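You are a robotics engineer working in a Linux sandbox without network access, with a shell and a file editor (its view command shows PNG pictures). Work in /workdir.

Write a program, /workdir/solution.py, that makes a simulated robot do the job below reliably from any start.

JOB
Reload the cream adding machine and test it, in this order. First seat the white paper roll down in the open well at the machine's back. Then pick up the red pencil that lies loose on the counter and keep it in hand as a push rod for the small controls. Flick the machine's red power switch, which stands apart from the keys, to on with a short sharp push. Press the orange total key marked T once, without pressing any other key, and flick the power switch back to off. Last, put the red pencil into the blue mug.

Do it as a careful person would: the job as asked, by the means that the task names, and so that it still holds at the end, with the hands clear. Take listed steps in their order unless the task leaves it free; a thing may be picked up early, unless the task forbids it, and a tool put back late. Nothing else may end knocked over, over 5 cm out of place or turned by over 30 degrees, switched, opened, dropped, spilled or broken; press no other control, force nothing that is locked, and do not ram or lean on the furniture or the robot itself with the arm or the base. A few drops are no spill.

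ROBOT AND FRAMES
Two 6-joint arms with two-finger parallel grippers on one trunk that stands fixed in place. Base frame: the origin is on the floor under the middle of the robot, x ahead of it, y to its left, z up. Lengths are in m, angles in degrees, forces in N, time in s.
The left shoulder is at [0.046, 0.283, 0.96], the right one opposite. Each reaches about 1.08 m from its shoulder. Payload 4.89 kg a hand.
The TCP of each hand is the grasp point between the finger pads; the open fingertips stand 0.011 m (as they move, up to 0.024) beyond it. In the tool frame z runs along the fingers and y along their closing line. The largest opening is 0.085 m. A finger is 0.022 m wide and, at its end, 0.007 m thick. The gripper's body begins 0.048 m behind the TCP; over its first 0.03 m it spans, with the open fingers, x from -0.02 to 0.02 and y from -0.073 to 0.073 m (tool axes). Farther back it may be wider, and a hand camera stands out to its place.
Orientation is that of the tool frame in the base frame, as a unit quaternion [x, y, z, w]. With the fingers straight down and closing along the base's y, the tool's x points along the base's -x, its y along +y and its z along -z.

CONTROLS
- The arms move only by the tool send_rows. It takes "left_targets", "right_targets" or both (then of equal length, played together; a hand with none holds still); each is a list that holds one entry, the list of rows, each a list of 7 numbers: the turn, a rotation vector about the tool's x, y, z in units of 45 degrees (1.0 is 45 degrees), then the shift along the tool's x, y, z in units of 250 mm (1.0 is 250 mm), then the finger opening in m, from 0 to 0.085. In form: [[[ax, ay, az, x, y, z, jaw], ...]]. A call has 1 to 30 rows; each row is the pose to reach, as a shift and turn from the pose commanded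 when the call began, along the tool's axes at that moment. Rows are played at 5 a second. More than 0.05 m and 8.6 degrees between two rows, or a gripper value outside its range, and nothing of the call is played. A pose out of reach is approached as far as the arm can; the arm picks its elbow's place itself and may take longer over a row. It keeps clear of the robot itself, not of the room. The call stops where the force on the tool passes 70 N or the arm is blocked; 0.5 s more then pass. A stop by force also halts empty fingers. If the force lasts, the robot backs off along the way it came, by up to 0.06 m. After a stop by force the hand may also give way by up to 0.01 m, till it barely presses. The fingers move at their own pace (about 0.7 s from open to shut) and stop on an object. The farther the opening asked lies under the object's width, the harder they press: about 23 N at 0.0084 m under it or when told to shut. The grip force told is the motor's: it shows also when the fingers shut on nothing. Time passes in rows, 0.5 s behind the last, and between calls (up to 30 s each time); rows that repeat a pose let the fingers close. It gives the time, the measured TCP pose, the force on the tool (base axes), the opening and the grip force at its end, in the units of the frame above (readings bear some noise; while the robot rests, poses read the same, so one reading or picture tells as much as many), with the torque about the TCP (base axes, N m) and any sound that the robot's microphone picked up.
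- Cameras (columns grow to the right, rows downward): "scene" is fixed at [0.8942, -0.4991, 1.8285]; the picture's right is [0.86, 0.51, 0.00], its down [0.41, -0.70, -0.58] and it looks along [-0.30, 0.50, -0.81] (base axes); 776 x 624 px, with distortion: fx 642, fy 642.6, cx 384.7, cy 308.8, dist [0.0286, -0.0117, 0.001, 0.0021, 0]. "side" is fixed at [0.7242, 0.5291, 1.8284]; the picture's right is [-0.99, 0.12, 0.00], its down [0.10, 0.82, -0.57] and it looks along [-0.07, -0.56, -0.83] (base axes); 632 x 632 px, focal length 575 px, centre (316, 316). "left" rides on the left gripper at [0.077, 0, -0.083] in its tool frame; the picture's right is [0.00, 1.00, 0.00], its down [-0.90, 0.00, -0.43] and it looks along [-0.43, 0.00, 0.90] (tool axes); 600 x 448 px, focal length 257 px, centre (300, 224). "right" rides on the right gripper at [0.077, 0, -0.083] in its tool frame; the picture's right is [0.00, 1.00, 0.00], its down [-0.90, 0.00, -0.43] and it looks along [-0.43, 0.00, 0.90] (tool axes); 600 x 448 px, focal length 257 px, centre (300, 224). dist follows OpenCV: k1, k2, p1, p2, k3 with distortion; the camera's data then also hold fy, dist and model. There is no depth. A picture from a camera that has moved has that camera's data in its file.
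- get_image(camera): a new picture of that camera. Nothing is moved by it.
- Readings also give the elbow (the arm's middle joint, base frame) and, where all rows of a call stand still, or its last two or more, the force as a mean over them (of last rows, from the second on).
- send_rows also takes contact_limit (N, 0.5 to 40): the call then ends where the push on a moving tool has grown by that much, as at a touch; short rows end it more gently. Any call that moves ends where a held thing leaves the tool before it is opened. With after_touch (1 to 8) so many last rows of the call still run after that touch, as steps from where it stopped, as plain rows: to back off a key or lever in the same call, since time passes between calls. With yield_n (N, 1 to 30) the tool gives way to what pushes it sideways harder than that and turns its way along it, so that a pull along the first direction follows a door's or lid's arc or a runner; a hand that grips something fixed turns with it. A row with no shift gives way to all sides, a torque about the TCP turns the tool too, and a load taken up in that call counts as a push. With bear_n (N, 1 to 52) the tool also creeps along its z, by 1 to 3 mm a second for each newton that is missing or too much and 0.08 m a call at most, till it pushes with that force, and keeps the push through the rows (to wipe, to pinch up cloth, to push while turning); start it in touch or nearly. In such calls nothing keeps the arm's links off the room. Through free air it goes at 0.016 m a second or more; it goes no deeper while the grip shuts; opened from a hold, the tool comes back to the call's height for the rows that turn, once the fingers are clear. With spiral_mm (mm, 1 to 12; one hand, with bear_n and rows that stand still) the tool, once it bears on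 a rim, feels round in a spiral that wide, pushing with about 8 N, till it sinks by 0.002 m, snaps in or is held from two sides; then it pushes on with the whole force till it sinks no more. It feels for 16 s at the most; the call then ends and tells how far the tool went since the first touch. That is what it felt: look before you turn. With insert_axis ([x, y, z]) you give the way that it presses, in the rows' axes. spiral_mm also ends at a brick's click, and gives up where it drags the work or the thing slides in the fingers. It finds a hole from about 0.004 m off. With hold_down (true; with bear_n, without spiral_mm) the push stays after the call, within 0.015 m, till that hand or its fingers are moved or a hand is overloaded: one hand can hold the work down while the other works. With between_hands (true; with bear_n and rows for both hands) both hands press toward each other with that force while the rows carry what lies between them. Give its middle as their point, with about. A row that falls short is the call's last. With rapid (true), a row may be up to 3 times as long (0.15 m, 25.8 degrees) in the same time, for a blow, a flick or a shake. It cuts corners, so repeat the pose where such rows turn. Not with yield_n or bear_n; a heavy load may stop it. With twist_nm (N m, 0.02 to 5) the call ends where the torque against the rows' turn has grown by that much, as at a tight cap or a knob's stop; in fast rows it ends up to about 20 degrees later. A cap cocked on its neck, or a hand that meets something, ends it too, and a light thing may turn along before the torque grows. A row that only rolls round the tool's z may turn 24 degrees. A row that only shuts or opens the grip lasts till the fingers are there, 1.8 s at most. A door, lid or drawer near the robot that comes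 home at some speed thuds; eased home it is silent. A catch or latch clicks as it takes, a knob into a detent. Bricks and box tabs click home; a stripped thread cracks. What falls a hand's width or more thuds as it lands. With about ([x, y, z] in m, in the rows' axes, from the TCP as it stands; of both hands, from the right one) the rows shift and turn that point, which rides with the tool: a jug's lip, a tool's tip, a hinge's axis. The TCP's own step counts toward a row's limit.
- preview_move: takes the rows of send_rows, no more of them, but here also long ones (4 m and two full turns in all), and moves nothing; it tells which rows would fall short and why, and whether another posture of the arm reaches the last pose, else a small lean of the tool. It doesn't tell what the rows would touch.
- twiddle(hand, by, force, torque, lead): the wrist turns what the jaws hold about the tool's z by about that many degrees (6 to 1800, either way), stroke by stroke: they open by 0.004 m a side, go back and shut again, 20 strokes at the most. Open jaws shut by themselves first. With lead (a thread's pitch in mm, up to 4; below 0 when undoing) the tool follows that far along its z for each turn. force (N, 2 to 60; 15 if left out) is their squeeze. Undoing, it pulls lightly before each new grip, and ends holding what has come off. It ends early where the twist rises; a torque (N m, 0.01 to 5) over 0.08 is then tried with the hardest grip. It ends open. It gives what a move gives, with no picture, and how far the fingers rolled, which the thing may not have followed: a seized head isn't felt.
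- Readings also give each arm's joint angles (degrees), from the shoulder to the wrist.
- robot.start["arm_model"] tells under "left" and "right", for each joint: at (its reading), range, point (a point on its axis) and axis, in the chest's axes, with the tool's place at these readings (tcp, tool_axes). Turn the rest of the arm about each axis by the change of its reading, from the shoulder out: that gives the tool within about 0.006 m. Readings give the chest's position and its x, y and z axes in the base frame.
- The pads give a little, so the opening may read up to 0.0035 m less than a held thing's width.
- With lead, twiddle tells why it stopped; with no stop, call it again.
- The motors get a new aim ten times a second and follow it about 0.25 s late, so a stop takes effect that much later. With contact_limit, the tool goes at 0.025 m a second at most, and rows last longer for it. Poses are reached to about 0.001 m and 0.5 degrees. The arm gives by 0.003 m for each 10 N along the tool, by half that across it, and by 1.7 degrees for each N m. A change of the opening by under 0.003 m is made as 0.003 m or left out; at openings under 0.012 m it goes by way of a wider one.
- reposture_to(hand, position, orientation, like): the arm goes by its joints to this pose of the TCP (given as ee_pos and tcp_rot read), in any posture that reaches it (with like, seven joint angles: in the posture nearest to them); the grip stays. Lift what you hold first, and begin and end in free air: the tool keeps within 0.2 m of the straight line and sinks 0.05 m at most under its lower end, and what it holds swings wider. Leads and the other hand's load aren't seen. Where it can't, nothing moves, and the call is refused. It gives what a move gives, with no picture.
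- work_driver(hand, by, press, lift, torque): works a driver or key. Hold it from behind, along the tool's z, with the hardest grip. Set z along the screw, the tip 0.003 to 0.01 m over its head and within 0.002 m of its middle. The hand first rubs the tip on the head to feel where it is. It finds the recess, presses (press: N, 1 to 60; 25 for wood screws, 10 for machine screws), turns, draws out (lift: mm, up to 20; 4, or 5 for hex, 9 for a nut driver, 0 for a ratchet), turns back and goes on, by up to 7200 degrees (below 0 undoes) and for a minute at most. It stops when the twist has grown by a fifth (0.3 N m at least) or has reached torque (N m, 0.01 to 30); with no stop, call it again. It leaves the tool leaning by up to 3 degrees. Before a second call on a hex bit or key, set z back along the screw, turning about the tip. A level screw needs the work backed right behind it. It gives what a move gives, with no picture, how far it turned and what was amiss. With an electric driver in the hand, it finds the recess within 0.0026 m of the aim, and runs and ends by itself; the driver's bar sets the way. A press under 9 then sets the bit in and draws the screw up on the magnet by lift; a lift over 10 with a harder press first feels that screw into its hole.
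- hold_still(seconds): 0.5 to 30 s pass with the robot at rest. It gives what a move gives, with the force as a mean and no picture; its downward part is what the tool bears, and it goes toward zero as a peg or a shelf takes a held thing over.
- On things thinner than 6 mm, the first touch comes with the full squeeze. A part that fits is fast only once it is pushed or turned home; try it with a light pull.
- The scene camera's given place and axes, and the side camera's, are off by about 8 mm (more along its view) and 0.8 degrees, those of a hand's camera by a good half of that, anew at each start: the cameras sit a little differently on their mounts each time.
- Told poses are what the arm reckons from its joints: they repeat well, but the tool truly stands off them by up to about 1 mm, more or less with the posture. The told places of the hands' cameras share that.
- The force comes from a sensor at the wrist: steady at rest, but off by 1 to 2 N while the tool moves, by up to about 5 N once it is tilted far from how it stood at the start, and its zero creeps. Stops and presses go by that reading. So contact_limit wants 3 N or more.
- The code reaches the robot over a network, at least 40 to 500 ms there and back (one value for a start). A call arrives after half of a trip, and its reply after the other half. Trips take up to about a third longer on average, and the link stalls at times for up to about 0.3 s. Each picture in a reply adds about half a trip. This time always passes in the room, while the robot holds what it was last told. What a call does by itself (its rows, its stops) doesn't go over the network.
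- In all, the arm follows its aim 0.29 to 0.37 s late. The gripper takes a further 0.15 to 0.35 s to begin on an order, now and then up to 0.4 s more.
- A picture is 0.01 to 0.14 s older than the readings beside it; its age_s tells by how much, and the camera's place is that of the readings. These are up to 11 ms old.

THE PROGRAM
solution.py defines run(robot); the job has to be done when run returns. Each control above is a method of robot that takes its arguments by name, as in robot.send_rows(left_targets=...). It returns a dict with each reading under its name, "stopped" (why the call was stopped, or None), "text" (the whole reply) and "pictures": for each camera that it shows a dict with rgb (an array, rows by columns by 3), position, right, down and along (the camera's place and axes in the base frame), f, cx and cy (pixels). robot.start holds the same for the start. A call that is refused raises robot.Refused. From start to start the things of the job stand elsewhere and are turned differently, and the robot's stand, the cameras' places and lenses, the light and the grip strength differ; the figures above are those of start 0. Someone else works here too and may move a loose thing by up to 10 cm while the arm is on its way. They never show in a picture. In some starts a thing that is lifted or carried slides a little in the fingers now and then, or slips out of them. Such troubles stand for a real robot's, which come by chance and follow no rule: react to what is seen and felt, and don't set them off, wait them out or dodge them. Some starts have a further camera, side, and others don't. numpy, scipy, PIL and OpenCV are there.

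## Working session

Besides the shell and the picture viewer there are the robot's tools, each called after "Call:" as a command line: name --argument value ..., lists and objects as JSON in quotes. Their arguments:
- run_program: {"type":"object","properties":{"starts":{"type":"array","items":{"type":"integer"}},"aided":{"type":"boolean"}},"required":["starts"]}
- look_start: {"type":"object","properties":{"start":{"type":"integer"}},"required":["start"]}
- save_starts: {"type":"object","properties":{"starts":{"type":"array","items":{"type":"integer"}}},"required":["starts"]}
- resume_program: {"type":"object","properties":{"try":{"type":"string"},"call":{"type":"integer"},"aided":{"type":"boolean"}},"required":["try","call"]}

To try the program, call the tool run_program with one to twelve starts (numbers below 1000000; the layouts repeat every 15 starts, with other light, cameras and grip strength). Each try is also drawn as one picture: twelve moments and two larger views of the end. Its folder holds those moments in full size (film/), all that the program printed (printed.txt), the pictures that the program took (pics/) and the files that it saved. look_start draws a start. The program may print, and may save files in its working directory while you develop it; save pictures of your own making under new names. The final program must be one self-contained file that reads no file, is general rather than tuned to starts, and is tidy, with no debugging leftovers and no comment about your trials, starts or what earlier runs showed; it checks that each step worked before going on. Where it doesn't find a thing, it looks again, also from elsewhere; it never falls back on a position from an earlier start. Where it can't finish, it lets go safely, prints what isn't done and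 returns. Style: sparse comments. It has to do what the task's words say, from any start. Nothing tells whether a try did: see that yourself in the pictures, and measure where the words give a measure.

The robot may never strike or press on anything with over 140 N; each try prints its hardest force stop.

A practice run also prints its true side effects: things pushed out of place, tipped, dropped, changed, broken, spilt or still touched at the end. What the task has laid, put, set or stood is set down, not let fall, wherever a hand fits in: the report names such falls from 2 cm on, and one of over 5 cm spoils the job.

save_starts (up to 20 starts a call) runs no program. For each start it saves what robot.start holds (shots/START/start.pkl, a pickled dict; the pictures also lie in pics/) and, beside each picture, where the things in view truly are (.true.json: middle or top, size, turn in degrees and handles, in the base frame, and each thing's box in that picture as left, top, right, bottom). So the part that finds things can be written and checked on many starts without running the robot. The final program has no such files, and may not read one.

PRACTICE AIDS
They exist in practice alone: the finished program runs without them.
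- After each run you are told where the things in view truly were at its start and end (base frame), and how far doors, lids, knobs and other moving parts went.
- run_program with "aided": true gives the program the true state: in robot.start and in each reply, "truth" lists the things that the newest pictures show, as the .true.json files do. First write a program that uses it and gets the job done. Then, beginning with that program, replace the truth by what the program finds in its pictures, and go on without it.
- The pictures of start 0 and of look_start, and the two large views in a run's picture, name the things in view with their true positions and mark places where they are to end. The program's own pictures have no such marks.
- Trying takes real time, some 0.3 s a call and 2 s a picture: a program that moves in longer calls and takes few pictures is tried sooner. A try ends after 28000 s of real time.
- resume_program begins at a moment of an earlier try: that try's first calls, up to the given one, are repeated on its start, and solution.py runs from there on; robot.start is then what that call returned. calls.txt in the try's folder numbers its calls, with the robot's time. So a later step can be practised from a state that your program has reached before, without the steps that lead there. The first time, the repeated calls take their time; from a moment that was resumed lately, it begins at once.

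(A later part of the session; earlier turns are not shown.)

Call:
run_program --starts '[300,3316,4502,7713,9124,12005,23451,34567]'

```text
start 300: the program ran to its end; ended at 342 s after 192 calls; force stops 0; side effects: none; picture: runs/028_start300/film.png
truly, at the start (base frame, m): paper roll middle [0.681, 0.325, 0.909], turned -154.0 degrees; adding machine roll well top [0.958, 0.12, 0.896], turned -90.0 degrees; pencil middle [0.647, -0.013, 0.883], turned -81.0 degrees; adding machine switch middle [0.82, 0.064, 0.921], slid to 0.0 (shut 0.0, open 0.012); adding machine total key middle [0.742, 0.096, 0.917], slid to -0.0 (shut 0.0, open 0.003); mug middle [0.655, -0.322, 0.927], turned -172.0 degrees; blank card middle [0.685, 0.32, 0.88], turned -90.0 degrees; adding machine zero key middle [0.742, 0.154, 0.917], slid to -0.0 (shut 0.0, open 0.003); adding machine one key middle [0.768, 0.18, 0.917], slid to -0.0 (shut 0.0, open 0.003); adding machine two key middle [0.768, 0.154, 0.917], slid to -0.0 (shut 0.0, open 0.003); adding machine three key middle [0.768, 0.128, 0.917], slid to -0.0 (shut 0.0, open 0.003); adding machine four key middle [0.794, 0.18, 0.917], slid to -0.0 (shut 0.0, open 0.003); adding machine five key middle [0.794, 0.154, 0.917], slid to -0.0 (shut 0.0, open 0.003); adding machine plus key middle [0.768, 0.096, 0.917], slid to -0.0 (shut 0.0, open 0.003); adding machine six key middle [0.794, 0.128, 0.917], slid to -0.0 (shut 0.0, open 0.003); blank card middle [0.775, 0.32, 0.88], turned -90.0 degrees
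truly, at the end (base frame, m): paper roll middle [0.958, 0.12, 0.924], turned -162.0 degrees; pencil middle [0.69, -0.308, 0.96], turned -144.0 degrees; adding machine switch middle [0.82, 0.064, 0.921], slid to -0.0 (shut 0.0, open 0.012); adding machine total key middle [0.742, 0.096, 0.917], slid to -0.0 (shut 0.0, open 0.003); mug middle [0.655, -0.322, 0.927], turned -172.0 degrees; blank card middle [0.685, 0.32, 0.88], turned -90.0 degrees; typewriter l key middle [0.742, 0.538, 0.926], slid to -0.0 (shut 0.0, open 0.005); typewriter p key middle [0.767, 0.522, 0.939], slid to -0.0 (shut 0.0, open 0.005); typewriter k key middle [0.742, 0.561, 0.926], slid to -0.0 (shut 0.0, open 0.005); typewriter m key middle [0.717, 0.577, 0.913], slid to -0.0 (shut 0.0, open 0.005); typewriter o key middle [0.767, 0.546, 0.939], slid to -0.0 (shut 0.0, open 0.005); typewriter zero key middle [0.792, 0.53, 0.952], slid to -0.0 (shut 0.0, open 0.005); typewriter j key middle [0.742, 0.585, 0.926], slid to -0.0 (shut 0.0, open 0.005); typewriter n key middle [0.717, 0.6, 0.913], slid to -0.0 (shut 0.0, open 0.005); typewriter i key middle [0.767, 0.569, 0.939], slid to -0.0 (shut 0.0, open 0.005); typewriter space bar middle [0.686, 0.63, 0.905], slid to -0.0 (shut 0.0, open 0.005)
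truly, parts that move: adding machine switch slides from 0 (shut) to 12 (open) mm: 0 at the start, 0 to 12 on the way, -0 at the end; adding machine total key slides from 0 (shut) to 3 (open) mm: -0 at the start, -0 to 3 on the way, -0 at the end; adding machine zero key slides from 0 (shut) to 3 (open) mm: -0 at the start, -0 to -0 on the way, -0 at the end; adding machine one key slides from 0 (shut) to 3 (open) mm: -0 at the start, -0 to -0 on the way, -0 at the end; adding machine two key slides from 0 (shut) to 3 (open) mm: -0 at the start, -0 to -0 on the way, -0 at the end; adding machine three key slides from 0 (shut) to 3 (open) mm: -0 at the start, -0 to -0 on the way, -0 at the end; adding machine four key slides from 0 (shut) to 3 (open) mm: -0 at the start, -0 to -0 on the way, -0 at the end; adding machine five key slides from 0 (shut) to 3 (open) mm: -0 at the start, -0 to -0 on the way, -0 at the end
The job is done.

start 3316: the program ran to its end; ended at 335 s after 186 calls; force stops 0; side effects: none; picture: runs/028_start3316/film.png
truly, at the start (base frame, m): paper roll middle [0.727, 0.39, 0.909], turned -133.0 degrees; adding machine roll well top [1.008, 0.17, 0.896], turned -90.0 degrees; pencil middle [0.803, -0.014, 0.883], turned -13.0 degrees; adding machine switch middle [0.87, 0.114, 0.921], slid to 0.0 (shut 0.0, open 0.012); adding machine total key middle [0.792, 0.146, 0.917], slid to -0.0 (shut 0.0, open 0.003); mug middle [0.697, -0.144, 0.927], turned 118.0 degrees
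truly, at the end (base frame, m): paper roll middle [1.009, 0.17, 0.924], turned -142.0 degrees; pencil middle [0.722, -0.15, 0.961], turned 37.0 degrees; adding machine switch middle [0.87, 0.114, 0.921], slid to 0.0 (shut 0.0, open 0.012); adding machine total key middle [0.792, 0.146, 0.917], slid to -0.0 (shut 0.0, open 0.003); mug middle [0.697, -0.144, 0.927], turned 118.0 degrees; luggage tag pouch middle [0.73, -0.36, 0.88], turned -90.0 degrees; recipe card middle [0.715, -0.54, 0.88], turned -90.0 degrees; blank card middle [0.735, 0.37, 0.88], turned -90.0 degrees
truly, parts that move: adding machine switch slides from 0 (shut) to 12 (open) mm: 0 at the start, 0 to 12 on the way, 0 at the end; adding machine total key slides from 0 (shut) to 3 (open) mm: -0 at the start, -0 to 3 on the way, -0 at the end; adding machine three key slides from 0 (shut) to 3 (open) mm: -0 at the start, -0 to -0 on the way, -0 at the end; adding machine two key slides from 0 (shut) to 3 (open) mm: -0 at the start, -0 to -0 on the way, -0 at the end; adding machine six key slides from 0 (shut) to 3 (open) mm: -0 at the start, -0 to -0 on the way, -0 at the end; adding machine five key slides from 0 (shut) to 3 (open) mm: -0 at the start, -0 to -0 on the way, -0 at the end; adding machine zero key slides from 0 (shut) to 3 (open) mm: -0 at the start, -0 to -0 on the way, -0 at the end; adding machine plus key slides from 0 (shut) to 3 (open) mm: -0 at the start, -0 to -0 on the way, -0 at the end
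The job is done.

start 4502: the program ran to its end; ended at 316 s after 184 calls; force stops 0; side effects: none; picture: runs/028_start4502/film.png
truly, at the start (base frame, m): paper roll middle [0.736, 0.337, 0.909], turned -52.0 degrees; adding machine roll well top [1.008, 0.12, 0.896], turned -90.0 degrees; pencil middle [0.689, -0.005, 0.883], turned 79.0 degrees; adding machine switch middle [0.87, 0.064, 0.921], slid to 0.0 (shut 0.0, open 0.012); adding machine total key middle [0.792, 0.096, 0.917], slid to -0.0 (shut 0.0, open 0.003); mug middle [0.693, -0.222, 0.927], turned -85.0 degrees; blank card middle [0.735, 0.32, 0.88], turned -90.0 degrees; adding machine zero key middle [0.792, 0.154, 0.917], slid to -0.0 (shut 0.0, open 0.003); adding machine one key middle [0.818, 0.18, 0.917], slid to -0.0 (shut 0.0, open 0.003)
truly, at the end (base frame, m): paper roll middle [1.008, 0.12, 0.924], turned -61.0 degrees; adding machine roll well top [1.008, 0.12, 0.896], turned -90.0 degrees; pencil middle [0.71, -0.195, 0.961], turned -144.0 degrees; adding machine switch middle [0.87, 0.064, 0.921], slid to 0.0 (shut 0.0, open 0.012); adding machine total key middle [0.792, 0.096, 0.917], slid to -0.0 (shut 0.0, open 0.003); mug middle [0.693, -0.222, 0.927], turned -85.0 degrees; blank card middle [0.735, 0.32, 0.88], turned -90.0 degrees; typewriter l key middle [0.792, 0.538, 0.926], slid to -0.0 (shut 0.0, open 0.005); typewriter m key middle [0.767, 0.577, 0.913], slid to -0.0 (shut 0.0, open 0.005); typewriter p key middle [0.817, 0.522, 0.939], slid to -0.0 (shut 0.0, open 0.005); typewriter k key middle [0.792, 0.561, 0.926], slid to -0.0 (shut 0.0, open 0.005); typewriter space bar middle [0.736, 0.63, 0.905], slid to -0.0 (shut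 0.0, open 0.005); typewriter n key middle [0.767, 0.6, 0.913], slid to -0.0 (shut 0.0, open 0.005); typewriter o key middle [0.817, 0.546, 0.939], slid to -0.0 (shut 0.0, open 0.005); typewriter j key middle [0.792, 0.585, 0.926], slid to -0.0 (shut 0.0, open 0.005)
truly, parts that move: adding machine switch slides from 0 (shut) to 12 (open) mm: 0 at the start, 0 to 12 on the way, 0 at the end; adding machine total key slides from 0 (shut) to 3 (open) mm: -0 at the start, -0 to 3 on the way, -0 at the end; adding machine zero key slides from 0 (shut) to 3 (open) mm: -0 at the start, -0 to -0 on the way, -0 at the end; adding machine one key slides from 0 (shut) to 3 (open) mm: -0 at the start, -0 to -0 on the way, -0 at the end; adding machine three key slides from 0 (shut) to 3 (open) mm: -0 at the start, -0 to -0 on the way, -0 at the end; adding machine six key slides from 0 (shut) to 3 (open) mm: -0 at the start, -0 to -0 on the way, -0 at the end; adding machine two key slides from 0 (shut) to 3 (open) mm: -0 at the start, -0 to -0 on the way, -0 at the end; adding machine five key slides from 0 (shut) to 3 (open) mm: -0 at the start, -0 to -0 on the way, -0 at the end
The job is done.

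start 7713: the program ran to its end; ended at 302 s after 189 calls; force stops 0; side effects: none; picture: runs/028_start7713/film.png
truly, at the start (base frame, m): paper roll middle [0.75, 0.35, 0.909], turned 0.0 degrees; adding machine roll well top [1.008, 0.12, 0.896], turned -90.0 degrees; pencil middle [0.78, -0.053, 0.883], turned 3.0 degrees; adding machine switch middle [0.87, 0.064, 0.921], slid to 0.0 (shut 0.0, open 0.012); adding machine total key middle [0.792, 0.096, 0.917], slid to -0.0 (shut 0.0, open 0.003); mug middle [0.7, -0.214, 0.927], turned 84.0 degrees
truly, at the end (base frame, m): paper roll middle [1.007, 0.12, 0.924], turned -8.0 degrees; adding machine roll well top [1.008, 0.12, 0.896], turned -90.0 degrees; pencil middle [0.716, -0.222, 0.96], turned 33.0 degrees; adding machine switch middle [0.87, 0.064, 0.921], slid to 0.0 (shut 0.0, open 0.012); adding machine total key middle [0.792, 0.096, 0.917], slid to -0.0 (shut 0.0, open 0.003); mug middle [0.7, -0.214, 0.927], turned 84.0 degrees; luggage tag pouch middle [0.73, -0.41, 0.88], turned -90.0 degrees
truly, parts that move: adding machine switch slides from 0 (shut) to 12 (open) mm: 0 at the start, 0 to 12 on the way, 0 at the end; adding machine total key slides from 0 (shut) to 3 (open) mm: -0 at the start, -0 to 3 on the way, -0 at the end; adding machine three key slides from 0 (shut) to 3 (open) mm: -0 at the start, -0 to -0 on the way, -0 at the end; adding machine plus key slides from 0 (shut) to 3 (open) mm: -0 at the start, -0 to -0 on the way, -0 at the end; adding machine six key slides from 0 (shut) to 3 (open) mm: -0 at the start, -0 to -0 on the way, -0 at the end; adding machine two key slides from 0 (shut) to 3 (open) mm: -0 at the start, -0 to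 -0 on the way, -0 at the end; adding machine minus key slides from 0 (shut) to 3 (open) mm: -0 at the start, -0 to -0 on the way, -0 at the end; adding machine zero key slides from 0 (shut) to 3 (open) mm: -0 at the start, -0 to -0 on the way, -0 at the end
The job is done.

start 9124: the program ran to its end; ended at 287 s after 189 calls; force stops 0; side effects: none; picture: runs/028_start9124/film.png
truly, at the start (base frame, m): paper roll middle [0.75, 0.35, 0.909], turned 0.0 degrees; adding machine roll well top [1.008, 0.12, 0.896], turned -90.0 degrees; pencil middle [0.801, -0.007, 0.883], turned -14.0 degrees; adding machine switch middle [0.87, 0.064, 0.921], slid to 0.0 (shut 0.0, open 0.012); adding machine total key middle [0.792, 0.096, 0.917], slid to -0.0 (shut 0.0, open 0.003); mug middle [0.695, -0.126, 0.927], turned -96.0 degrees; blank card middle [0.735, 0.32, 0.88], turned -90.0 degrees; adding machine zero key middle [0.792, 0.154, 0.917], slid to -0.0 (shut 0.0, open 0.003); adding machine one key middle [0.818, 0.18, 0.917], slid to -0.0 (shut 0.0, open 0.003); adding machine two key middle [0.818, 0.154, 0.917], slid to -0.0 (shut 0.0, open 0.003); adding machine three key middle [0.818, 0.128, 0.917], slid to -0.0 (shut 0.0, open 0.003); adding machine four key middle [0.844, 0.18, 0.917], slid to -0.0 (shut 0.0, open 0.003); adding machine five key middle [0.844, 0.154, 0.917], slid to -0.0 (shut 0.0, open 0.003); adding machine plus key middle [0.818, 0.096, 0.917], slid to -0.0 (shut 0.0, open 0.003); blank card middle [0.825, 0.32, 0.88], turned -90.0 degrees; adding machine six key middle [0.844, 0.128, 0.917], slid to -0.0 (shut 0.0, open 0.003)
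truly, at the end (base frame, m): paper roll middle [1.009, 0.119, 0.924], turned -8.0 degrees; adding machine roll well top [1.008, 0.12, 0.896], turned -90.0 degrees; pencil middle [0.713, -0.095, 0.961], turned 52.0 degrees; adding machine switch middle [0.87, 0.064, 0.921], slid to 0.0 (shut 0.0, open 0.012); adding machine total key middle [0.792, 0.096, 0.917], slid to -0.0 (shut 0.0, open 0.003); mug middle [0.695, -0.126, 0.927], turned -96.0 degrees; luggage tag pouch middle [0.73, -0.41, 0.88], turned -90.0 degrees; blank card middle [0.735, 0.32, 0.88], turned -90.0 degrees; typewriter l key middle [0.792, 0.538, 0.926], slid to -0.0 (shut 0.0, open 0.005); typewriter m key middle [0.767, 0.577, 0.913], slid to -0.0 (shut 0.0, open 0.005); recipe card middle [0.715, -0.59, 0.88], turned -90.0 degrees; typewriter p key middle [0.817, 0.522, 0.939], slid to -0.0 (shut 0.0, open 0.005); typewriter k key middle [0.792, 0.561, 0.926], slid to -0.0 (shut 0.0, open 0.005); typewriter space bar middle [0.736, 0.63, 0.905], slid to -0.0 (shut 0.0, open 0.005); typewriter n key middle [0.767, 0.6, 0.913], slid to -0.0 (shut 0.0, open 0.005); typewriter o key middle [0.817, 0.546, 0.939], slid to -0.0 (shut 0.0, open 0.005)
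truly, parts that move: adding machine switch slides from 0 (shut) to 12 (open) mm: 0 at the start, 0 to 12 on the way, 0 at the end; adding machine total key slides from 0 (shut) to 3 (open) mm: -0 at the start, -0 to 2.7 on the way, -0 at the end; adding machine zero key slides from 0 (shut) to 3 (open) mm: -0 at the start, -0 to -0 on the way, -0 at the end; adding machine one key slides from 0 (shut) to 3 (open) mm: -0 at the start, -0 to -0 on the way, -0 at the end; adding machine two key slides from 0 (shut) to 3 (open) mm: -0 at the start, -0 to -0 on the way, -0 at the end; adding machine three key slides from 0 (shut) to 3 (open) mm: -0 at the start, -0 to -0 on the way, -0 at the end; adding machine four key slides from 0 (shut) to 3 (open) mm: -0 at the start, -0 to -0 on the way, -0 at the end; adding machine five key slides from 0 (shut) to 3 (open) mm: -0 at the start, -0 to -0 on the way, -0 at the end
The job is done.

start 12005: the program ran to its end; ended at 334 s after 191 calls; force stops 0; side effects: none; picture: runs/028_start12005/film.png
truly, at the start (base frame, m): paper roll middle [0.693, 0.323, 0.909], turned 158.0 degrees; adding machine roll well top [0.958, 0.12, 0.896], turned -90.0 degrees; pencil middle [0.625, 0.039, 0.883], turned -98.0 degrees; adding machine switch middle [0.82, 0.064, 0.921], slid to 0.0 (shut 0.0, open 0.012); adding machine total key middle [0.742, 0.096, 0.917], slid to -0.0 (shut 0.0, open 0.003); mug middle [0.648, -0.162, 0.927], turned 0.0 degrees; blank card middle [0.685, 0.32, 0.88], turned -90.0 degrees; adding machine zero key middle [0.742, 0.154, 0.917], slid to -0.0 (shut 0.0, open 0.003); adding machine one key middle [0.768, 0.18, 0.917], slid to -0.0 (shut 0.0, open 0.003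); adding machine two key middle [0.768, 0.154, 0.917], slid to -0.0 (shut 0.0, open 0.003)
truly, at the end (base frame, m): paper roll middle [0.958, 0.119, 0.924], turned 142.0 degrees; adding machine roll well top [0.958, 0.12, 0.896], turned -90.0 degrees; pencil middle [0.649, -0.155, 0.961], turned -145.0 degrees; adding machine switch middle [0.82, 0.064, 0.921], slid to 0.0 (shut 0.0, open 0.012); adding machine total key middle [0.742, 0.096, 0.917], slid to -0.0 (shut 0.0, open 0.003); mug middle [0.648, -0.163, 0.927], turned 0.0 degrees; luggage tag pouch middle [0.68, -0.41, 0.88], turned -90.0 degrees; blank card middle [0.685, 0.32, 0.88], turned -90.0 degrees; typewriter l key middle [0.742, 0.538, 0.926], slid to -0.0 (shut 0.0, open 0.005); typewriter p key middle [0.767, 0.522, 0.939], slid to -0.0 (shut 0.0, open 0.005); typewriter k key middle [0.742, 0.561, 0.926], slid to -0.0 (shut 0.0, open 0.005); typewriter m key middle [0.717, 0.577, 0.913], slid to -0.0 (shut 0.0, open 0.005); typewriter o key middle [0.767, 0.546, 0.939], slid to -0.0 (shut 0.0, open 0.005); recipe card middle [0.665, -0.59, 0.88], turned -90.0 degrees; typewriter zero key middle [0.792, 0.53, 0.952], slid to -0.0 (shut 0.0, open 0.005); typewriter j key middle [0.742, 0.585, 0.926], slid to -0.0 (shut 0.0, open 0.005)
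truly, parts that move: adding machine switch slides from 0 (shut) to 12 (open) mm: 0 at the start, 0 to 12 on the way, 0 at the end; adding machine total key slides from 0 (shut) to 3 (open) mm: -0 at the start, -0 to 3 on the way, -0 at the end; adding machine zero key slides from 0 (shut) to 3 (open) mm: -0 at the start, -0 to -0 on the way, -0 at the end; adding machine one key slides from 0 (shut) to 3 (open) mm: -0 at the start, -0 to -0 on the way, -0 at the end; adding machine two key slides from 0 (shut) to 3 (open) mm: -0 at the start, -0 to -0 on the way, -0 at the end; adding machine three key slides from 0 (shut) to 3 (open) mm: -0 at the start, -0 to -0 on the way, -0 at the end; adding machine six key slides from 0 (shut) to 3 (open) mm: -0 at the start, -0 to -0 on the way, -0 at the end; adding machine plus key slides from 0 (shut) to 3 (open) mm: -0 at the start, -0 to -0 on the way, -0 at the end
The job is done.

start 23451: the program ran to its end; ended at 288 s after 188 calls; force stops 0; side effects: none; picture: runs/028_start23451/film.png
truly, at the start (base frame, m): paper roll middle [0.7, 0.35, 0.909], turned 0.0 degrees; adding machine roll well top [0.958, 0.12, 0.896], turned -90.0 degrees; pencil middle [0.689, -0.036, 0.883], turned -19.0 degrees; adding machine switch middle [0.82, 0.064, 0.921], slid to 0.0 (shut 0.0, open 0.012); adding machine total key middle [0.742, 0.096, 0.917], slid to -0.0 (shut 0.0, open 0.003); mug middle [0.642, -0.299, 0.927], turned 87.0 degrees; adding machine zero key middle [0.742, 0.154, 0.917], slid to -0.0 (shut 0.0, open 0.003); blank card middle [0.685, 0.32, 0.88], turned -90.0 degrees
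truly, at the end (base frame, m): paper roll middle [0.957, 0.119, 0.924], turned -8.0 degrees; adding machine roll well top [0.958, 0.12, 0.896], turned -90.0 degrees; pencil middle [0.658, -0.306, 0.96], turned 37.0 degrees; adding machine switch middle [0.82, 0.064, 0.921], slid to 0.0 (shut 0.0, open 0.012); adding machine total key middle [0.742, 0.096, 0.917], slid to -0.0 (shut 0.0, open 0.003); mug middle [0.642, -0.299, 0.927], turned 87.0 degrees; blank card middle [0.685, 0.32, 0.88], turned -90.0 degrees; typewriter l key middle [0.742, 0.538, 0.926], slid to -0.0 (shut 0.0, open 0.005); typewriter p key middle [0.767, 0.522, 0.939], slid to -0.0 (shut 0.0, open 0.005); typewriter k key middle [0.742, 0.561, 0.926], slid to -0.0 (shut 0.0, open 0.005); typewriter m key middle [0.717, 0.577, 0.913], slid to -0.0 (shut 0.0, open 0.005); typewriter o key middle [0.767, 0.546, 0.939], slid to -0.0 (shut 0.0, open 0.005); typewriter zero key middle [0.792, 0.53, 0.952], slid to -0.0 (shut 0.0, open 0.005); luggage tag pouch middle [0.68, -0.41, 0.88], turned -90.0 degrees; typewriter j key middle [0.742, 0.585, 0.926], slid to -0.0 (shut 0.0, open 0.005); typewriter n key middle [0.717, 0.6, 0.913], slid to -0.0 (shut 0.0, open 0.005)
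truly, parts that move: adding machine switch slides from 0 (shut) to 12 (open) mm: 0 at the start, 0 to 12 on the way, 0 at the end; adding machine total key slides from 0 (shut) to 3 (open) mm: -0 at the start, -0 to 3 on the way, -0 at the end; adding machine zero key slides from 0 (shut) to 3 (open) mm: -0 at the start, -0 to -0 on the way, -0 at the end; adding machine six key slides from 0 (shut) to 3 (open) mm: -0 at the start, -0 to -0 on the way, -0 at the end; adding machine three key slides from 0 (shut) to 3 (open) mm: -0 at the start, -0 to -0 on the way, -0 at the end; adding machine five key slides from 0 (shut) to 3 (open) mm: -0 at the start, -0 to -0 on the way, -0 at the end; adding machine two key slides from 0 (shut) to 3 (open) mm: -0 at the start, -0 to -0 on the way, -0 at the end; adding machine minus key slides from 0 (shut) to 3 (open) mm: -0 at the start, -0 to -0 on the way, -0 at the end
The job is done.

start 34567: the program ran to its end; ended at 304 s after 193 calls; force stops 0; side effects: none; picture: runs/028_start34567/film.png
truly, at the start (base frame, m): paper roll middle [0.7, 0.35, 0.909], turned 0.0 degrees; adding machine roll well top [0.958, 0.12, 0.896], turned -90.0 degrees; pencil middle [0.637, -0.013, 0.883], turned -114.0 degrees; adding machine switch middle [0.82, 0.064, 0.921], slid to 0.0 (shut 0.0, open 0.012); adding machine total key middle [0.742, 0.096, 0.917], slid to -0.0 (shut 0.0, open 0.003); mug middle [0.646, -0.248, 0.927], turned -84.0 degrees; blank card middle [0.685, 0.32, 0.88], turned -90.0 degrees
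truly, at the end (base frame, m): paper roll middle [0.96, 0.119, 0.924], turned -14.0 degrees; adding machine roll well top [0.958, 0.12, 0.896], turned -90.0 degrees; pencil middle [0.663, -0.221, 0.961], turned 36.0 degrees; adding machine switch middle [0.82, 0.064, 0.921], slid to 0.0 (shut 0.0, open 0.012); adding machine total key middle [0.742, 0.096, 0.917], slid to -0.0 (shut 0.0, open 0.003); mug middle [0.646, -0.248, 0.927], turned -83.0 degrees; luggage tag pouch middle [0.68, -0.41, 0.88], turned -90.0 degrees; recipe card middle [0.665, -0.59, 0.88], turned -90.0 degrees; typewriter l key middle [0.742, 0.538, 0.926], slid to -0.0 (shut 0.0, open 0.005); blank card middle [0.685, 0.32, 0.88], turned -90.0 degrees; typewriter p key middle [0.767, 0.522, 0.939], slid to -0.0 (shut 0.0, open 0.005); typewriter k key middle [0.742, 0.561, 0.926], slid to -0.0 (shut 0.0, open 0.005); typewriter m key middle [0.717, 0.577, 0.913], slid to -0.0 (shut 0.0, open 0.005); typewriter o key middle [0.767, 0.546, 0.939], slid to -0.0 (shut 0.0, open 0.005); typewriter zero key middle [0.792, 0.53, 0.952], slid to -0.0 (shut 0.0, open 0.005); typewriter j key middle [0.742, 0.585, 0.926], slid to -0.0 (shut 0.0, open 0.005)
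truly, parts that move: adding machine switch slides from 0 (shut) to 12 (open) mm: 0 at the start, 0 to 12 on the way, 0 at the end; adding machine total key slides from 0 (shut) to 3 (open) mm: -0 at the start, -0 to 3 on the way, -0 at the end; adding machine three key slides from 0 (shut) to 3 (open) mm: -0 at the start, -0 to -0 on the way, -0 at the end; adding machine six key slides from 0 (shut) to 3 (open) mm: -0 at the start, -0 to -0 on the way, -0 at the end; adding machine plus key slides from 0 (shut) to 3 (open) mm: -0 at the start, -0 to -0 on the way, -0 at the end; adding machine two key slides from 0 (shut) to 3 (open) mm: -0 at the start, -0 to -0 on the way, -0 at the end; adding machine minus key slides from 0 (shut) to 3 (open) mm: -0 at the start, -0 to -0 on the way, -0 at the end; adding machine five key slides from 0 (shut) to 3 (open) mm: -0 at the start, -0 to -0 on the way, -0 at the end
The job is done.
```

View /workdir/runs/028_start9124/film.png

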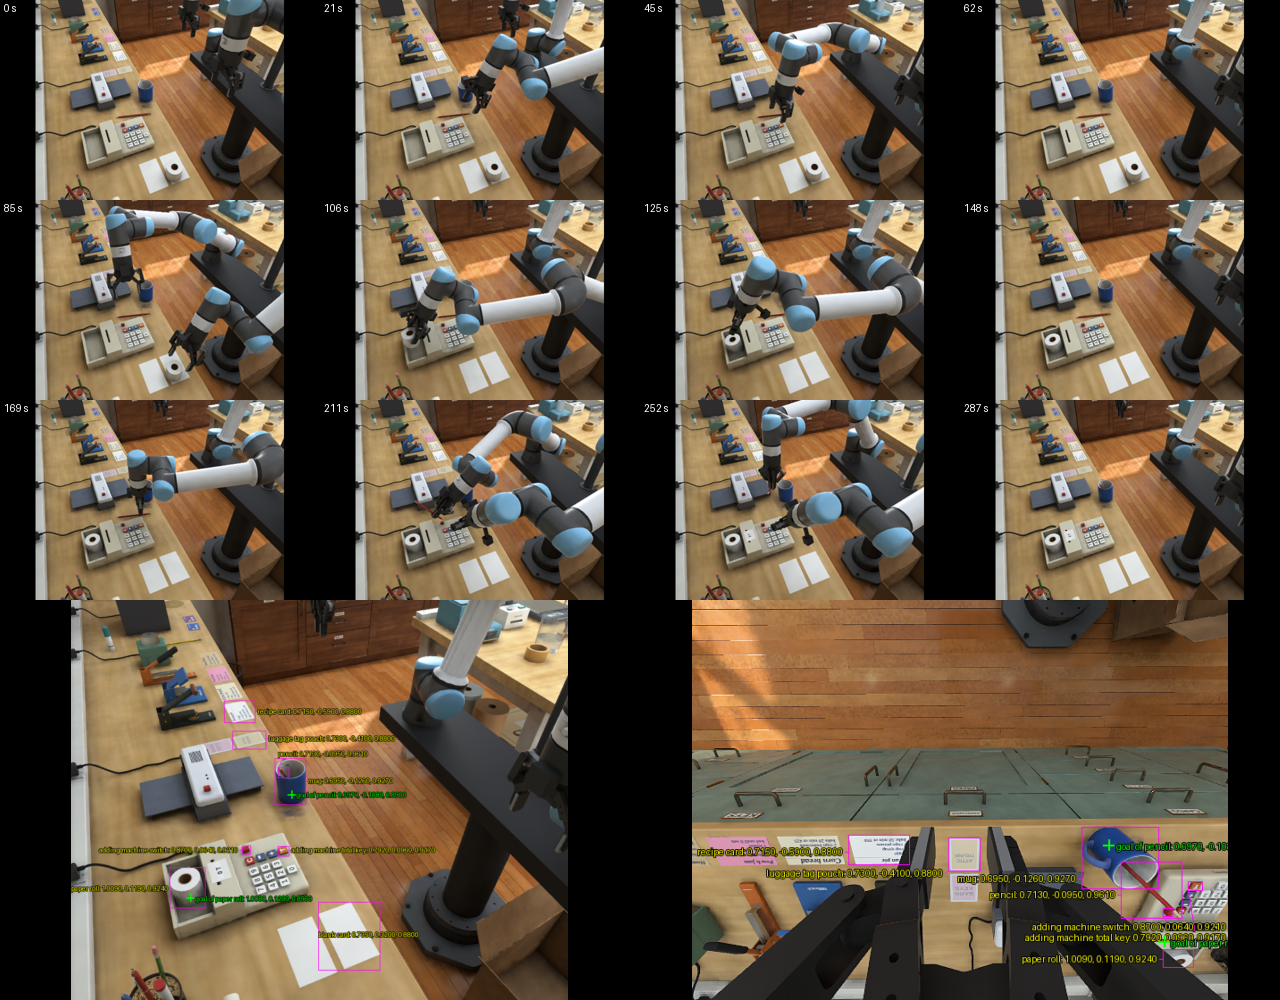

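Call:
run_program --starts '[45008,56709,67810,78911,89112,90313,101414]'

```text
start 45008: the program ran to its end; ended at 308 s after 187 calls; force stops 0; side effects: none; picture: runs/029_start45008/film.png
truly, at the start (base frame, m): paper roll middle [0.75, 0.35, 0.909], turned 0.0 degrees; adding machine roll well top [1.008, 0.12, 0.896], turned -90.0 degrees; pencil middle [0.764, -0.051, 0.883], turned -20.0 degrees; adding machine switch middle [0.87, 0.064, 0.921], slid to 0.0 (shut 0.0, open 0.012); adding machine total key middle [0.792, 0.096, 0.917], slid to -0.0 (shut 0.0, open 0.003); mug middle [0.696, -0.263, 0.927], turned -81.0 degrees
truly, at the end (base frame, m): paper roll middle [1.007, 0.12, 0.924], turned -12.0 degrees; adding machine roll well top [1.008, 0.12, 0.896], turned -90.0 degrees; pencil middle [0.712, -0.237, 0.961], turned 34.0 degrees; adding machine switch middle [0.87, 0.064, 0.921], slid to 0.0 (shut 0.0, open 0.012); adding machine total key middle [0.792, 0.096, 0.917], slid to -0.0 (shut 0.0, open 0.003); mug middle [0.696, -0.263, 0.927], turned -81.0 degrees; luggage tag pouch middle [0.73, -0.41, 0.88], turned -90.0 degrees
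truly, parts that move: adding machine switch slides from 0 (shut) to 12 (open) mm: 0 at the start, 0 to 12 on the way, 0 at the end; adding machine total key slides from 0 (shut) to 3 (open) mm: -0 at the start, -0 to 3 on the way, -0 at the end; adding machine three key slides from 0 (shut) to 3 (open) mm: -0 at the start, -0 to -0 on the way, -0 at the end; adding machine two key slides from 0 (shut) to 3 (open) mm: -0 at the start, -0 to -0 on the way, -0 at the end; adding machine six key slides from 0 (shut) to 3 (open) mm: -0 at the start, -0 to -0 on the way, -0 at the end; adding machine zero key slides from 0 (shut) to 3 (open) mm: -0 at the start, -0 to -0 on the way, -0 at the end; adding machine plus key slides from 0 (shut) to 3 (open) mm: -0 at the start, -0 to -0 on the way, -0 at the end; adding machine five key slides from 0 (shut) to 3 (open) mm: -0 at the start, -0 to -0 on the way, -0 at the end
The job is done.

start 56709: the program ran to its end; ended at 365 s after 200 calls; force stops 0; side effects: none; picture: runs/029_start56709/film.png
truly, at the start (base frame, m): paper roll middle [0.743, 0.408, 0.909], turned 168.0 degrees; adding machine roll well top [1.008, 0.12, 0.896], turned -90.0 degrees; pencil middle [0.736, 0.022, 0.883], turned -83.0 degrees; adding machine switch middle [0.87, 0.064, 0.921], slid to 0.0 (shut 0.0, open 0.012); adding machine total key middle [0.792, 0.096, 0.917], slid to -0.0 (shut 0.0, open 0.003); mug middle [0.7, -0.291, 0.927], turned -132.0 degrees
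truly, at the end (base frame, m): paper roll middle [1.008, 0.12, 0.924], turned 176.0 degrees; adding machine roll well top [1.008, 0.12, 0.896], turned -90.0 degrees; pencil middle [0.731, -0.269, 0.961], turned -146.0 degrees; adding machine switch middle [0.87, 0.064, 0.921], slid to 0.0 (shut 0.0, open 0.012); adding machine total key middle [0.792, 0.096, 0.917], slid to -0.0 (shut 0.0, open 0.003); mug middle [0.7, -0.291, 0.927], turned -132.0 degrees
truly, parts that move: adding machine switch slides from 0 (shut) to 12 (open) mm: 0 at the start, 0 to 12 on the way, 0 at the end; adding machine total key slides from 0 (shut) to 3 (open) mm: -0 at the start, -0 to 3 on the way, -0 at the end; adding machine six key slides from 0 (shut) to 3 (open) mm: -0 at the start, -0 to -0 on the way, -0 at the end; adding machine three key slides from 0 (shut) to 3 (open) mm: -0 at the start, -0 to -0 on the way, -0 at the end; adding machine five key slides from 0 (shut) to 3 (open) mm: -0 at the start, -0 to -0 on the way, -0 at the end; adding machine nine key slides from 0 (shut) to 3 (open) mm: -0 at the start, -0 to -0 on the way, -0 at the end; adding machine minus key slides from 0 (shut) to 3 (open) mm: -0 at the start, -0 to -0 on the way, -0 at the end; adding machine two key slides from 0 (shut) to 3 (open) mm: -0 at the start, -0 to -0 on the way, -0 at the end
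The job is done.

start 67810: the program ran to its end; ended at 307 s after 183 calls; force stops 0; side effects: none; picture: runs/029_start67810/film.png
truly, at the start (base frame, m): paper roll middle [0.75, 0.4, 0.909], turned 0.0 degrees; adding machine roll well top [1.008, 0.17, 0.896], turned -90.0 degrees; pencil middle [0.74, 0.127, 0.883], turned 94.0 degrees; adding machine switch middle [0.87, 0.114, 0.921], slid to 0.0 (shut 0.0, open 0.012); adding machine total key middle [0.792, 0.146, 0.917], slid to -0.0 (shut 0.0, open 0.003); mug middle [0.696, -0.136, 0.927], turned -83.0 degrees; blank card middle [0.735, 0.37, 0.88], turned -90.0 degrees
truly, at the end (base frame, m): paper roll middle [1.007, 0.169, 0.924], turned -8.0 degrees; adding machine roll well top [1.008, 0.17, 0.896], turned -90.0 degrees; pencil middle [0.715, -0.112, 0.961], turned -144.0 degrees; adding machine switch middle [0.87, 0.114, 0.921], slid to 0.0 (shut 0.0, open 0.012); adding machine total key middle [0.792, 0.146, 0.917], slid to -0.0 (shut 0.0, open 0.003); mug middle [0.696, -0.136, 0.927], turned -82.0 degrees; blank card middle [0.735, 0.37, 0.88], turned -90.0 degrees; luggage tag pouch middle [0.73, -0.36, 0.88], turned -90.0 degrees
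truly, parts that move: adding machine switch slides from 0 (shut) to 12 (open) mm: 0 at the start, 0 to 12 on the way, 0 at the end; adding machine total key slides from 0 (shut) to 3 (open) mm: -0 at the start, -0 to 3 on the way, -0 at the end; adding machine six key slides from 0 (shut) to 3 (open) mm: -0 at the start, -0 to -0 on the way, -0 at the end; adding machine three key slides from 0 (shut) to 3 (open) mm: -0 at the start, -0 to -0 on the way, -0 at the end; adding machine five key slides from 0 (shut) to 3 (open) mm: -0 at the start, -0 to -0 on the way, -0 at the end; adding machine two key slides from 0 (shut) to 3 (open) mm: -0 at the start, -0 to -0 on the way, -0 at the end; adding machine nine key slides from 0 (shut) to 3 (open) mm: -0 at the start, -0 to -0 on the way, -0 at the end; adding machine minus key slides from 0 (shut) to 3 (open) mm: -0 at the start, -0 to -0 on the way, -0 at the end
The job is done.

start 78911: the program ran to its end; ended at 309 s after 179 calls; force stops 0; side effects: none; picture: runs/029_start78911/film.png
truly, at the start (base frame, m): paper roll middle [0.75, 0.35, 0.909], turned 0.0 degrees; adding machine roll well top [1.008, 0.12, 0.896], turned -90.0 degrees; pencil middle [0.826, -0.014, 0.883], turned -7.0 degrees; adding machine switch middle [0.87, 0.064, 0.921], slid to 0.0 (shut 0.0, open 0.012); adding machine total key middle [0.792, 0.096, 0.917], slid to -0.0 (shut 0.0, open 0.003); mug middle [0.698, -0.291, 0.927], turned 91.0 degrees; blank card middle [0.735, 0.32, 0.88], turned -90.0 degrees; adding machine zero key middle [0.792, 0.154, 0.917], slid to -0.0 (shut 0.0, open 0.003); adding machine one key middle [0.818, 0.18, 0.917], slid to -0.0 (shut 0.0, open 0.003); adding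 machine two key middle [0.818, 0.154, 0.917], slid to -0.0 (shut 0.0, open 0.003); adding machine three key middle [0.818, 0.128, 0.917], slid to -0.0 (shut 0.0, open 0.003)
truly, at the end (base frame, m): paper roll middle [1.008, 0.12, 0.924], turned -9.0 degrees; adding machine roll well top [1.008, 0.12, 0.896], turned -90.0 degrees; pencil middle [0.715, -0.298, 0.96], turned 37.0 degrees; adding machine switch middle [0.87, 0.064, 0.921], slid to 0.0 (shut 0.0, open 0.012); adding machine total key middle [0.792, 0.096, 0.917], slid to -0.0 (shut 0.0, open 0.003); mug middle [0.698, -0.291, 0.927], turned 91.0 degrees; blank card middle [0.735, 0.32, 0.88], turned -90.0 degrees; luggage tag pouch middle [0.73, -0.41, 0.88], turned -90.0 degrees; typewriter l key middle [0.792, 0.538, 0.926], slid to -0.0 (shut 0.0, open 0.005); typewriter m key middle [0.767, 0.577, 0.913], slid to -0.0 (shut 0.0, open 0.005); typewriter p key middle [0.817, 0.522, 0.939], slid to -0.0 (shut 0.0, open 0.005); typewriter k key middle [0.792, 0.561, 0.926], slid to -0.0 (shut 0.0, open 0.005); typewriter space bar middle [0.736, 0.63, 0.905], slid to -0.0 (shut 0.0, open 0.005); typewriter n key middle [0.767, 0.6, 0.913], slid to -0.0 (shut 0.0, open 0.005); typewriter o key middle [0.817, 0.546, 0.939], slid to -0.0 (shut 0.0, open 0.005); typewriter j key middle [0.792, 0.585, 0.926], slid to -0.0 (shut 0.0, open 0.005)
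truly, parts that move: adding machine switch slides from 0 (shut) to 12 (open) mm: 0 at the start, 0 to 12 on the way, 0 at the end; adding machine total key slides from 0 (shut) to 3 (open) mm: -0 at the start, -0 to 3 on the way, -0 at the end; adding machine zero key slides from 0 (shut) to 3 (open) mm: -0 at the start, -0 to -0 on the way, -0 at the end; adding machine one key slides from 0 (shut) to 3 (open) mm: -0 at the start, -0 to -0 on the way, -0 at the end; adding machine two key slides from 0 (shut) to 3 (open) mm: -0 at the start, -0 to -0 on the way, -0 at the end; adding machine three key slides from 0 (shut) to 3 (open) mm: -0 at the start, -0 to -0 on the way, -0 at the end; adding machine six key slides from 0 (shut) to 3 (open) mm: -0 at the start, -0 to -0 on the way, -0 at the end; adding machine five key slides from 0 (shut) to 3 (open) mm: -0 at the start, -0 to -0 on the way, -0 at the end
The job is done.

start 89112: the program ran to its end; ended at 318 s after 195 calls; force stops 0; side effects: none; picture: runs/029_start89112/film.png
truly, at the start (base frame, m): paper roll middle [0.747, 0.335, 0.909], turned 12.0 degrees; adding machine roll well top [1.008, 0.12, 0.896], turned -90.0 degrees; pencil middle [0.842, -0.067, 0.883], turned 6.0 degrees; adding machine switch middle [0.87, 0.064, 0.921], slid to 0.0 (shut 0.0, open 0.012); adding machine total key middle [0.792, 0.096, 0.917], slid to -0.0 (shut 0.0, open 0.003); mug middle [0.698, -0.162, 0.927], turned 0.0 degrees; luggage tag pouch middle [0.73, -0.41, 0.88], turned -90.0 degrees
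truly, at the end (base frame, m): paper roll middle [1.008, 0.12, 0.924], turned 7.0 degrees; adding machine roll well top [1.008, 0.12, 0.896], turned -90.0 degrees; pencil middle [0.698, -0.154, 0.961], turned -145.0 degrees; adding machine switch middle [0.87, 0.064, 0.921], slid to 0.0 (shut 0.0, open 0.012); adding machine total key middle [0.792, 0.096, 0.917], slid to -0.0 (shut 0.0, open 0.003); mug middle [0.698, -0.163, 0.927], turned 0.0 degrees; luggage tag pouch middle [0.73, -0.41, 0.88], turned -90.0 degrees; recipe card middle [0.715, -0.59, 0.88], turned -90.0 degrees
truly, parts that move: adding machine switch slides from 0 (shut) to 12 (open) mm: 0 at the start, 0 to 12 on the way, 0 at the end; adding machine total key slides from 0 (shut) to 3 (open) mm: -0 at the start, -0 to 3 on the way, -0 at the end; adding machine six key slides from 0 (shut) to 3 (open) mm: -0 at the start, -0 to -0 on the way, -0 at the end; adding machine five key slides from 0 (shut) to 3 (open) mm: -0 at the start, -0 to -0 on the way, -0 at the end; adding machine three key slides from 0 (shut) to 3 (open) mm: -0 at the start, -0 to -0 on the way, -0 at the end; adding machine nine key slides from 0 (shut) to 3 (open) mm: -0 at the start, -0 to -0 on the way, -0 at the end; adding machine minus key slides from 0 (shut) to 3 (open) mm: -0 at the start, -0 to -0 on the way, -0 at the end; adding machine two key slides from 0 (shut) to 3 (open) mm: -0 at the start, -0 to -0 on the way, -0 at the end
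The job is done.

start 90313: the program ran to its end; ended at 301 s after 184 calls; force stops 0; side effects: none; picture: runs/029_start90313/film.png
truly, at the start (base frame, m): paper roll middle [0.7, 0.35, 0.909], turned 0.0 degrees; adding machine roll well top [0.958, 0.12, 0.896], turned -90.0 degrees; pencil middle [0.67, 0.131, 0.883], turned -105.0 degrees; adding machine switch middle [0.82, 0.064, 0.921], slid to 0.0 (shut 0.0, open 0.012); adding machine total key middle [0.742, 0.096, 0.917], slid to -0.0 (shut 0.0, open 0.003); mug middle [0.636, -0.179, 0.927], turned 89.0 degrees
truly, at the end (base frame, m): paper roll middle [0.959, 0.119, 0.924], turned -9.0 degrees; adding machine roll well top [0.958, 0.12, 0.896], turned -90.0 degrees; pencil middle [0.653, -0.185, 0.96], turned -144.0 degrees; adding machine switch middle [0.82, 0.064, 0.921], slid to 0.0 (shut 0.0, open 0.012); adding machine total key middle [0.742, 0.096, 0.917], slid to -0.0 (shut 0.0, open 0.003); mug middle [0.636, -0.179, 0.927], turned 89.0 degrees; luggage tag pouch middle [0.68, -0.41, 0.88], turned -90.0 degrees; recipe card middle [0.665, -0.59, 0.88], turned -90.0 degrees; typewriter l key middle [0.742, 0.538, 0.926], slid to -0.0 (shut 0.0, open 0.005); typewriter p key middle [0.767, 0.522, 0.939], slid to -0.0 (shut 0.0, open 0.005); blank card middle [0.685, 0.32, 0.88], turned -90.0 degrees
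truly, parts that move: adding machine switch slides from 0 (shut) to 12 (open) mm: 0 at the start, 0 to 12 on the way, 0 at the end; adding machine total key slides from 0 (shut) to 3 (open) mm: -0 at the start, -0 to 3 on the way, -0 at the end; adding machine three key slides from 0 (shut) to 3 (open) mm: -0 at the start, -0 to -0 on the way, -0 at the end; adding machine six key slides from 0 (shut) to 3 (open) mm: -0 at the start, -0 to -0 on the way, -0 at the end; adding machine two key slides from 0 (shut) to 3 (open) mm: -0 at the start, -0 to -0 on the way, -0 at the end; adding machine five key slides from 0 (shut) to 3 (open) mm: -0 at the start, -0 to -0 on the way, -0 at the end; adding machine plus key slides from 0 (shut) to 3 (open) mm: -0 at the start, -0 to -0 on the way, -0 at the end; adding machine minus key slides from 0 (shut) to 3 (open) mm: -0 at the start, -0 to -0 on the way, -0 at the end
The job is done.

start 101414: the program ran to its end; ended at 410 s after 217 calls; force stops 0; side effects: none; picture: runs/029_start101414/film.png
truly, at the start (base frame, m): paper roll middle [0.738, 0.359, 0.909], turned -9.0 degrees; adding machine roll well top [1.008, 0.12, 0.896], turned -90.0 degrees; pencil middle [0.877, -0.052, 0.883], turned -174.0 degrees; adding machine switch middle [0.87, 0.064, 0.921], slid to 0.0 (shut 0.0, open 0.012); adding machine total key middle [0.792, 0.096, 0.917], slid to -0.0 (shut 0.0, open 0.003); mug middle [0.705, -0.26, 0.927], turned 133.0 degrees; blank card middle [0.735, 0.32, 0.88], turned -90.0 degrees; luggage tag pouch middle [0.73, -0.41, 0.88], turned -90.0 degrees
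truly, at the end (base frame, m): paper roll middle [1.01, 0.119, 0.924], turned -16.0 degrees; adding machine roll well top [1.008, 0.12, 0.896], turned -90.0 degrees; pencil middle [0.733, -0.261, 0.96], turned 36.0 degrees; adding machine switch middle [0.87, 0.064, 0.921], slid to 0.0 (shut 0.0, open 0.012); adding machine total key middle [0.792, 0.096, 0.917], slid to -0.0 (shut 0.0, open 0.003); mug middle [0.705, -0.26, 0.927], turned 133.0 degrees; luggage tag pouch middle [0.73, -0.41, 0.88], turned -90.0 degrees; blank card middle [0.735, 0.32, 0.88], turned -90.0 degrees; typewriter l key middle [0.792, 0.538, 0.926], slid to -0.0 (shut 0.0, open 0.005); recipe card middle [0.715, -0.59, 0.88], turned -90.0 degrees; typewriter m key middle [0.767, 0.577, 0.913], slid to -0.0 (shut 0.0, open 0.005); typewriter p key middle [0.817, 0.522, 0.939], slid to -0.0 (shut 0.0, open 0.005); typewriter k key middle [0.792, 0.561, 0.926], slid to -0.0 (shut 0.0, open 0.005)
truly, parts that move: adding machine switch slides from 0 (shut) to 12 (open) mm: 0 at the start, 0 to 12 on the way, 0 at the end; adding machine total key slides from 0 (shut) to 3 (open) mm: -0 at the start, -0 to 3 on the way, -0 at the end; adding machine three key slides from 0 (shut) to 3 (open) mm: -0 at the start, -0 to -0 on the way, -0 at the end; adding machine six key slides from 0 (shut) to 3 (open) mm: -0 at the start, -0 to -0 on the way, -0 at the end; adding machine two key slides from 0 (shut) to 3 (open) mm: -0 at the start, -0 to -0 on the way, -0 at the end; adding machine five key slides from 0 (shut) to 3 (open) mm: -0 at the start, -0 to -0 on the way, -0 at the end; adding machine plus key slides from 0 (shut) to 3 (open) mm: -0 at the start, -0 to -0 on the way, -0 at the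 end; adding machine minus key slides from 0 (shut) to 3 (open) mm: -0 at the start, -0 to -0 on the way, -0 at the end
The job is done.
```

```bash
cd /workdir; md5sum solution.py runs/028_*/solution.py runs/029_*/solution.py | awk '{print $1}' | sort | uniq -c; grep -n "dbg\|open(\|pickle\|truth" solution.py; for d in runs/028_* runs/029_*; do echo "$d: $(tr '\n' '|' < $d/printed.txt) bear=$(grep -c bear_n $d/calls.txt) rapid=$(grep -c rapid $d/calls.txt)"; done; head -c 900 runs/029_start101414/calls.txt; echo; sed -n 85,150p runs/029_start101414/calls.txt | cut -c1-170
```

```text
     16 2bb58e7315991a5e5161b9d5fc9c06a8
runs/028_start12005: The job is done.| bear=0 rapid=0
runs/028_start23451: The job is done.| bear=0 rapid=0
runs/028_start300: The job is done.| bear=0 rapid=0
runs/028_start3316: The job is done.| bear=0 rapid=0
runs/028_start34567: The job is done.| bear=0 rapid=0
runs/028_start4502: The job is done.| bear=0 rapid=0
runs/028_start7713: The job is done.| bear=0 rapid=0
runs/028_start9124: The job is done.| bear=0 rapid=0
runs/029_start101414: The job is done.| bear=0 rapid=0
runs/029_start45008: The job is done.| bear=0 rapid=0
runs/029_start56709: The job is done.| bear=0 rapid=0
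runs/029_start67810: The job is done.| bear=0 rapid=0
runs/029_start78911: The job is done.| bear=0 rapid=0
runs/029_start89112: The job is done.| bear=0 rapid=0
runs/029_start90313: The job is done.| bear=0 rapid=0
1 6.4 s send_rows
2 6.7 s get_image
3 11.1 s send_rows
4 12.3 s send_rows
5 12.6 s get_image
6 14.5 s send_rows
7 17.5 s send_rows
8 18.8 s send_rows
9 19.1 s get_image
10 23.9 s send_rows
11 29.4 s send_rows
12 30.5 s send_rows
13 32.1 s send_rows
14 32.4 s get_image
15 34.8 s send_rows
16 40.2 s send_rows
17 42.2 s send_rows
18 47.4 s send_rows
19 49.0 s send_rows
20 49.3 s get_image
21 51.7 s send_rows
22 57.0 s send_rows
23 58.2 s send_rows
24 58.5 s get_image
25 61.7 s send_rows
26 62.9 s send_rows
27 63.2 s get_image
28 65.2 s send_rows
29 67.2 s send_rows
30 67.5 s get_image
31 69.5 s send_rows
32 74.1 s send_rows
33 75.5 s send_rows
34 79.5 s send_rows
35 80.8 s send_rows
36 81.2 s get_image
37 85.6 s send_rows
38 86.8 s send_rows
39 87.1 s get_image
40 91.2 s send_rows
41 94.2 s send_rows
42 95.4 s send_rows
43 95.7 s get_image
44 97.7 s send_rows
45 103.1 s send_rows
46 104.5 s
85 186.3 s send_rows
86 186.7 s get_image
87 190.2 s send_rows
88 190.6 s get_image
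89 196.4 s send_rows
90 197.6 s send_rows
91 198.8 s send_rows
92 199.1 s get_image
93 200.5 s send_rows
94 205.9 s send_rows
95 207.9 s send_rows
96 211.7 s send_rows
97 212.0 s get_image
98 216.2 s send_rows
99 216.5 s get_image
100 217.0 s get_image
101 217.7 s get_image
102 218.2 s get_image
103 222.5 s send_rows
104 222.8 s get_image
105 226.3 s send_rows
106 226.6 s get_image
107 229.3 s send_rows
108 230.5 s send_rows
109 233.4 s send_rows
110 233.8 s get_image
111 236.7 s send_rows
112 237.0 s get_image
113 239.0 s send_rows
114 242.1 s send_rows
115 244.7 s send_rows
116 247.3 s send_rows
117 248.7 s send_rows
118 251.2 s send_rows
119 252.6 s send_rows
120 258.0 s send_rows
121 259.2 s send_rows
122 259.5 s get_image
123 260.0 s get_image
124 262.1 s send_rows
125 264.5 s send_rows
126 267.2 s send_rows
127 269.8 s send_rows
128 271.8 s send_rows
129 273.4 s send_rows
130 275.2 s send_rows
131 275.6 s get_image
132 276.1 s get_image
133 278.1 s send_rows
134 280.5 s send_rows
135 283.3 s send_rows
136 285.9 s send_rows
137 287.9 s send_rows
138 291.6 s send_rows
139 294.8 s send_rows
140 296.0 s send_rows
141 296.3 s get_image
142 297.0 s get_image
143 299.1 s send_rows
144 300.3 s send_rows
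145 300.6 s get_image
146 301.3 s get_image
147 303.6 s send_rows
148 304.8 s send_rows
149 305.1 s get_image
150 306.7 s send_rows
```

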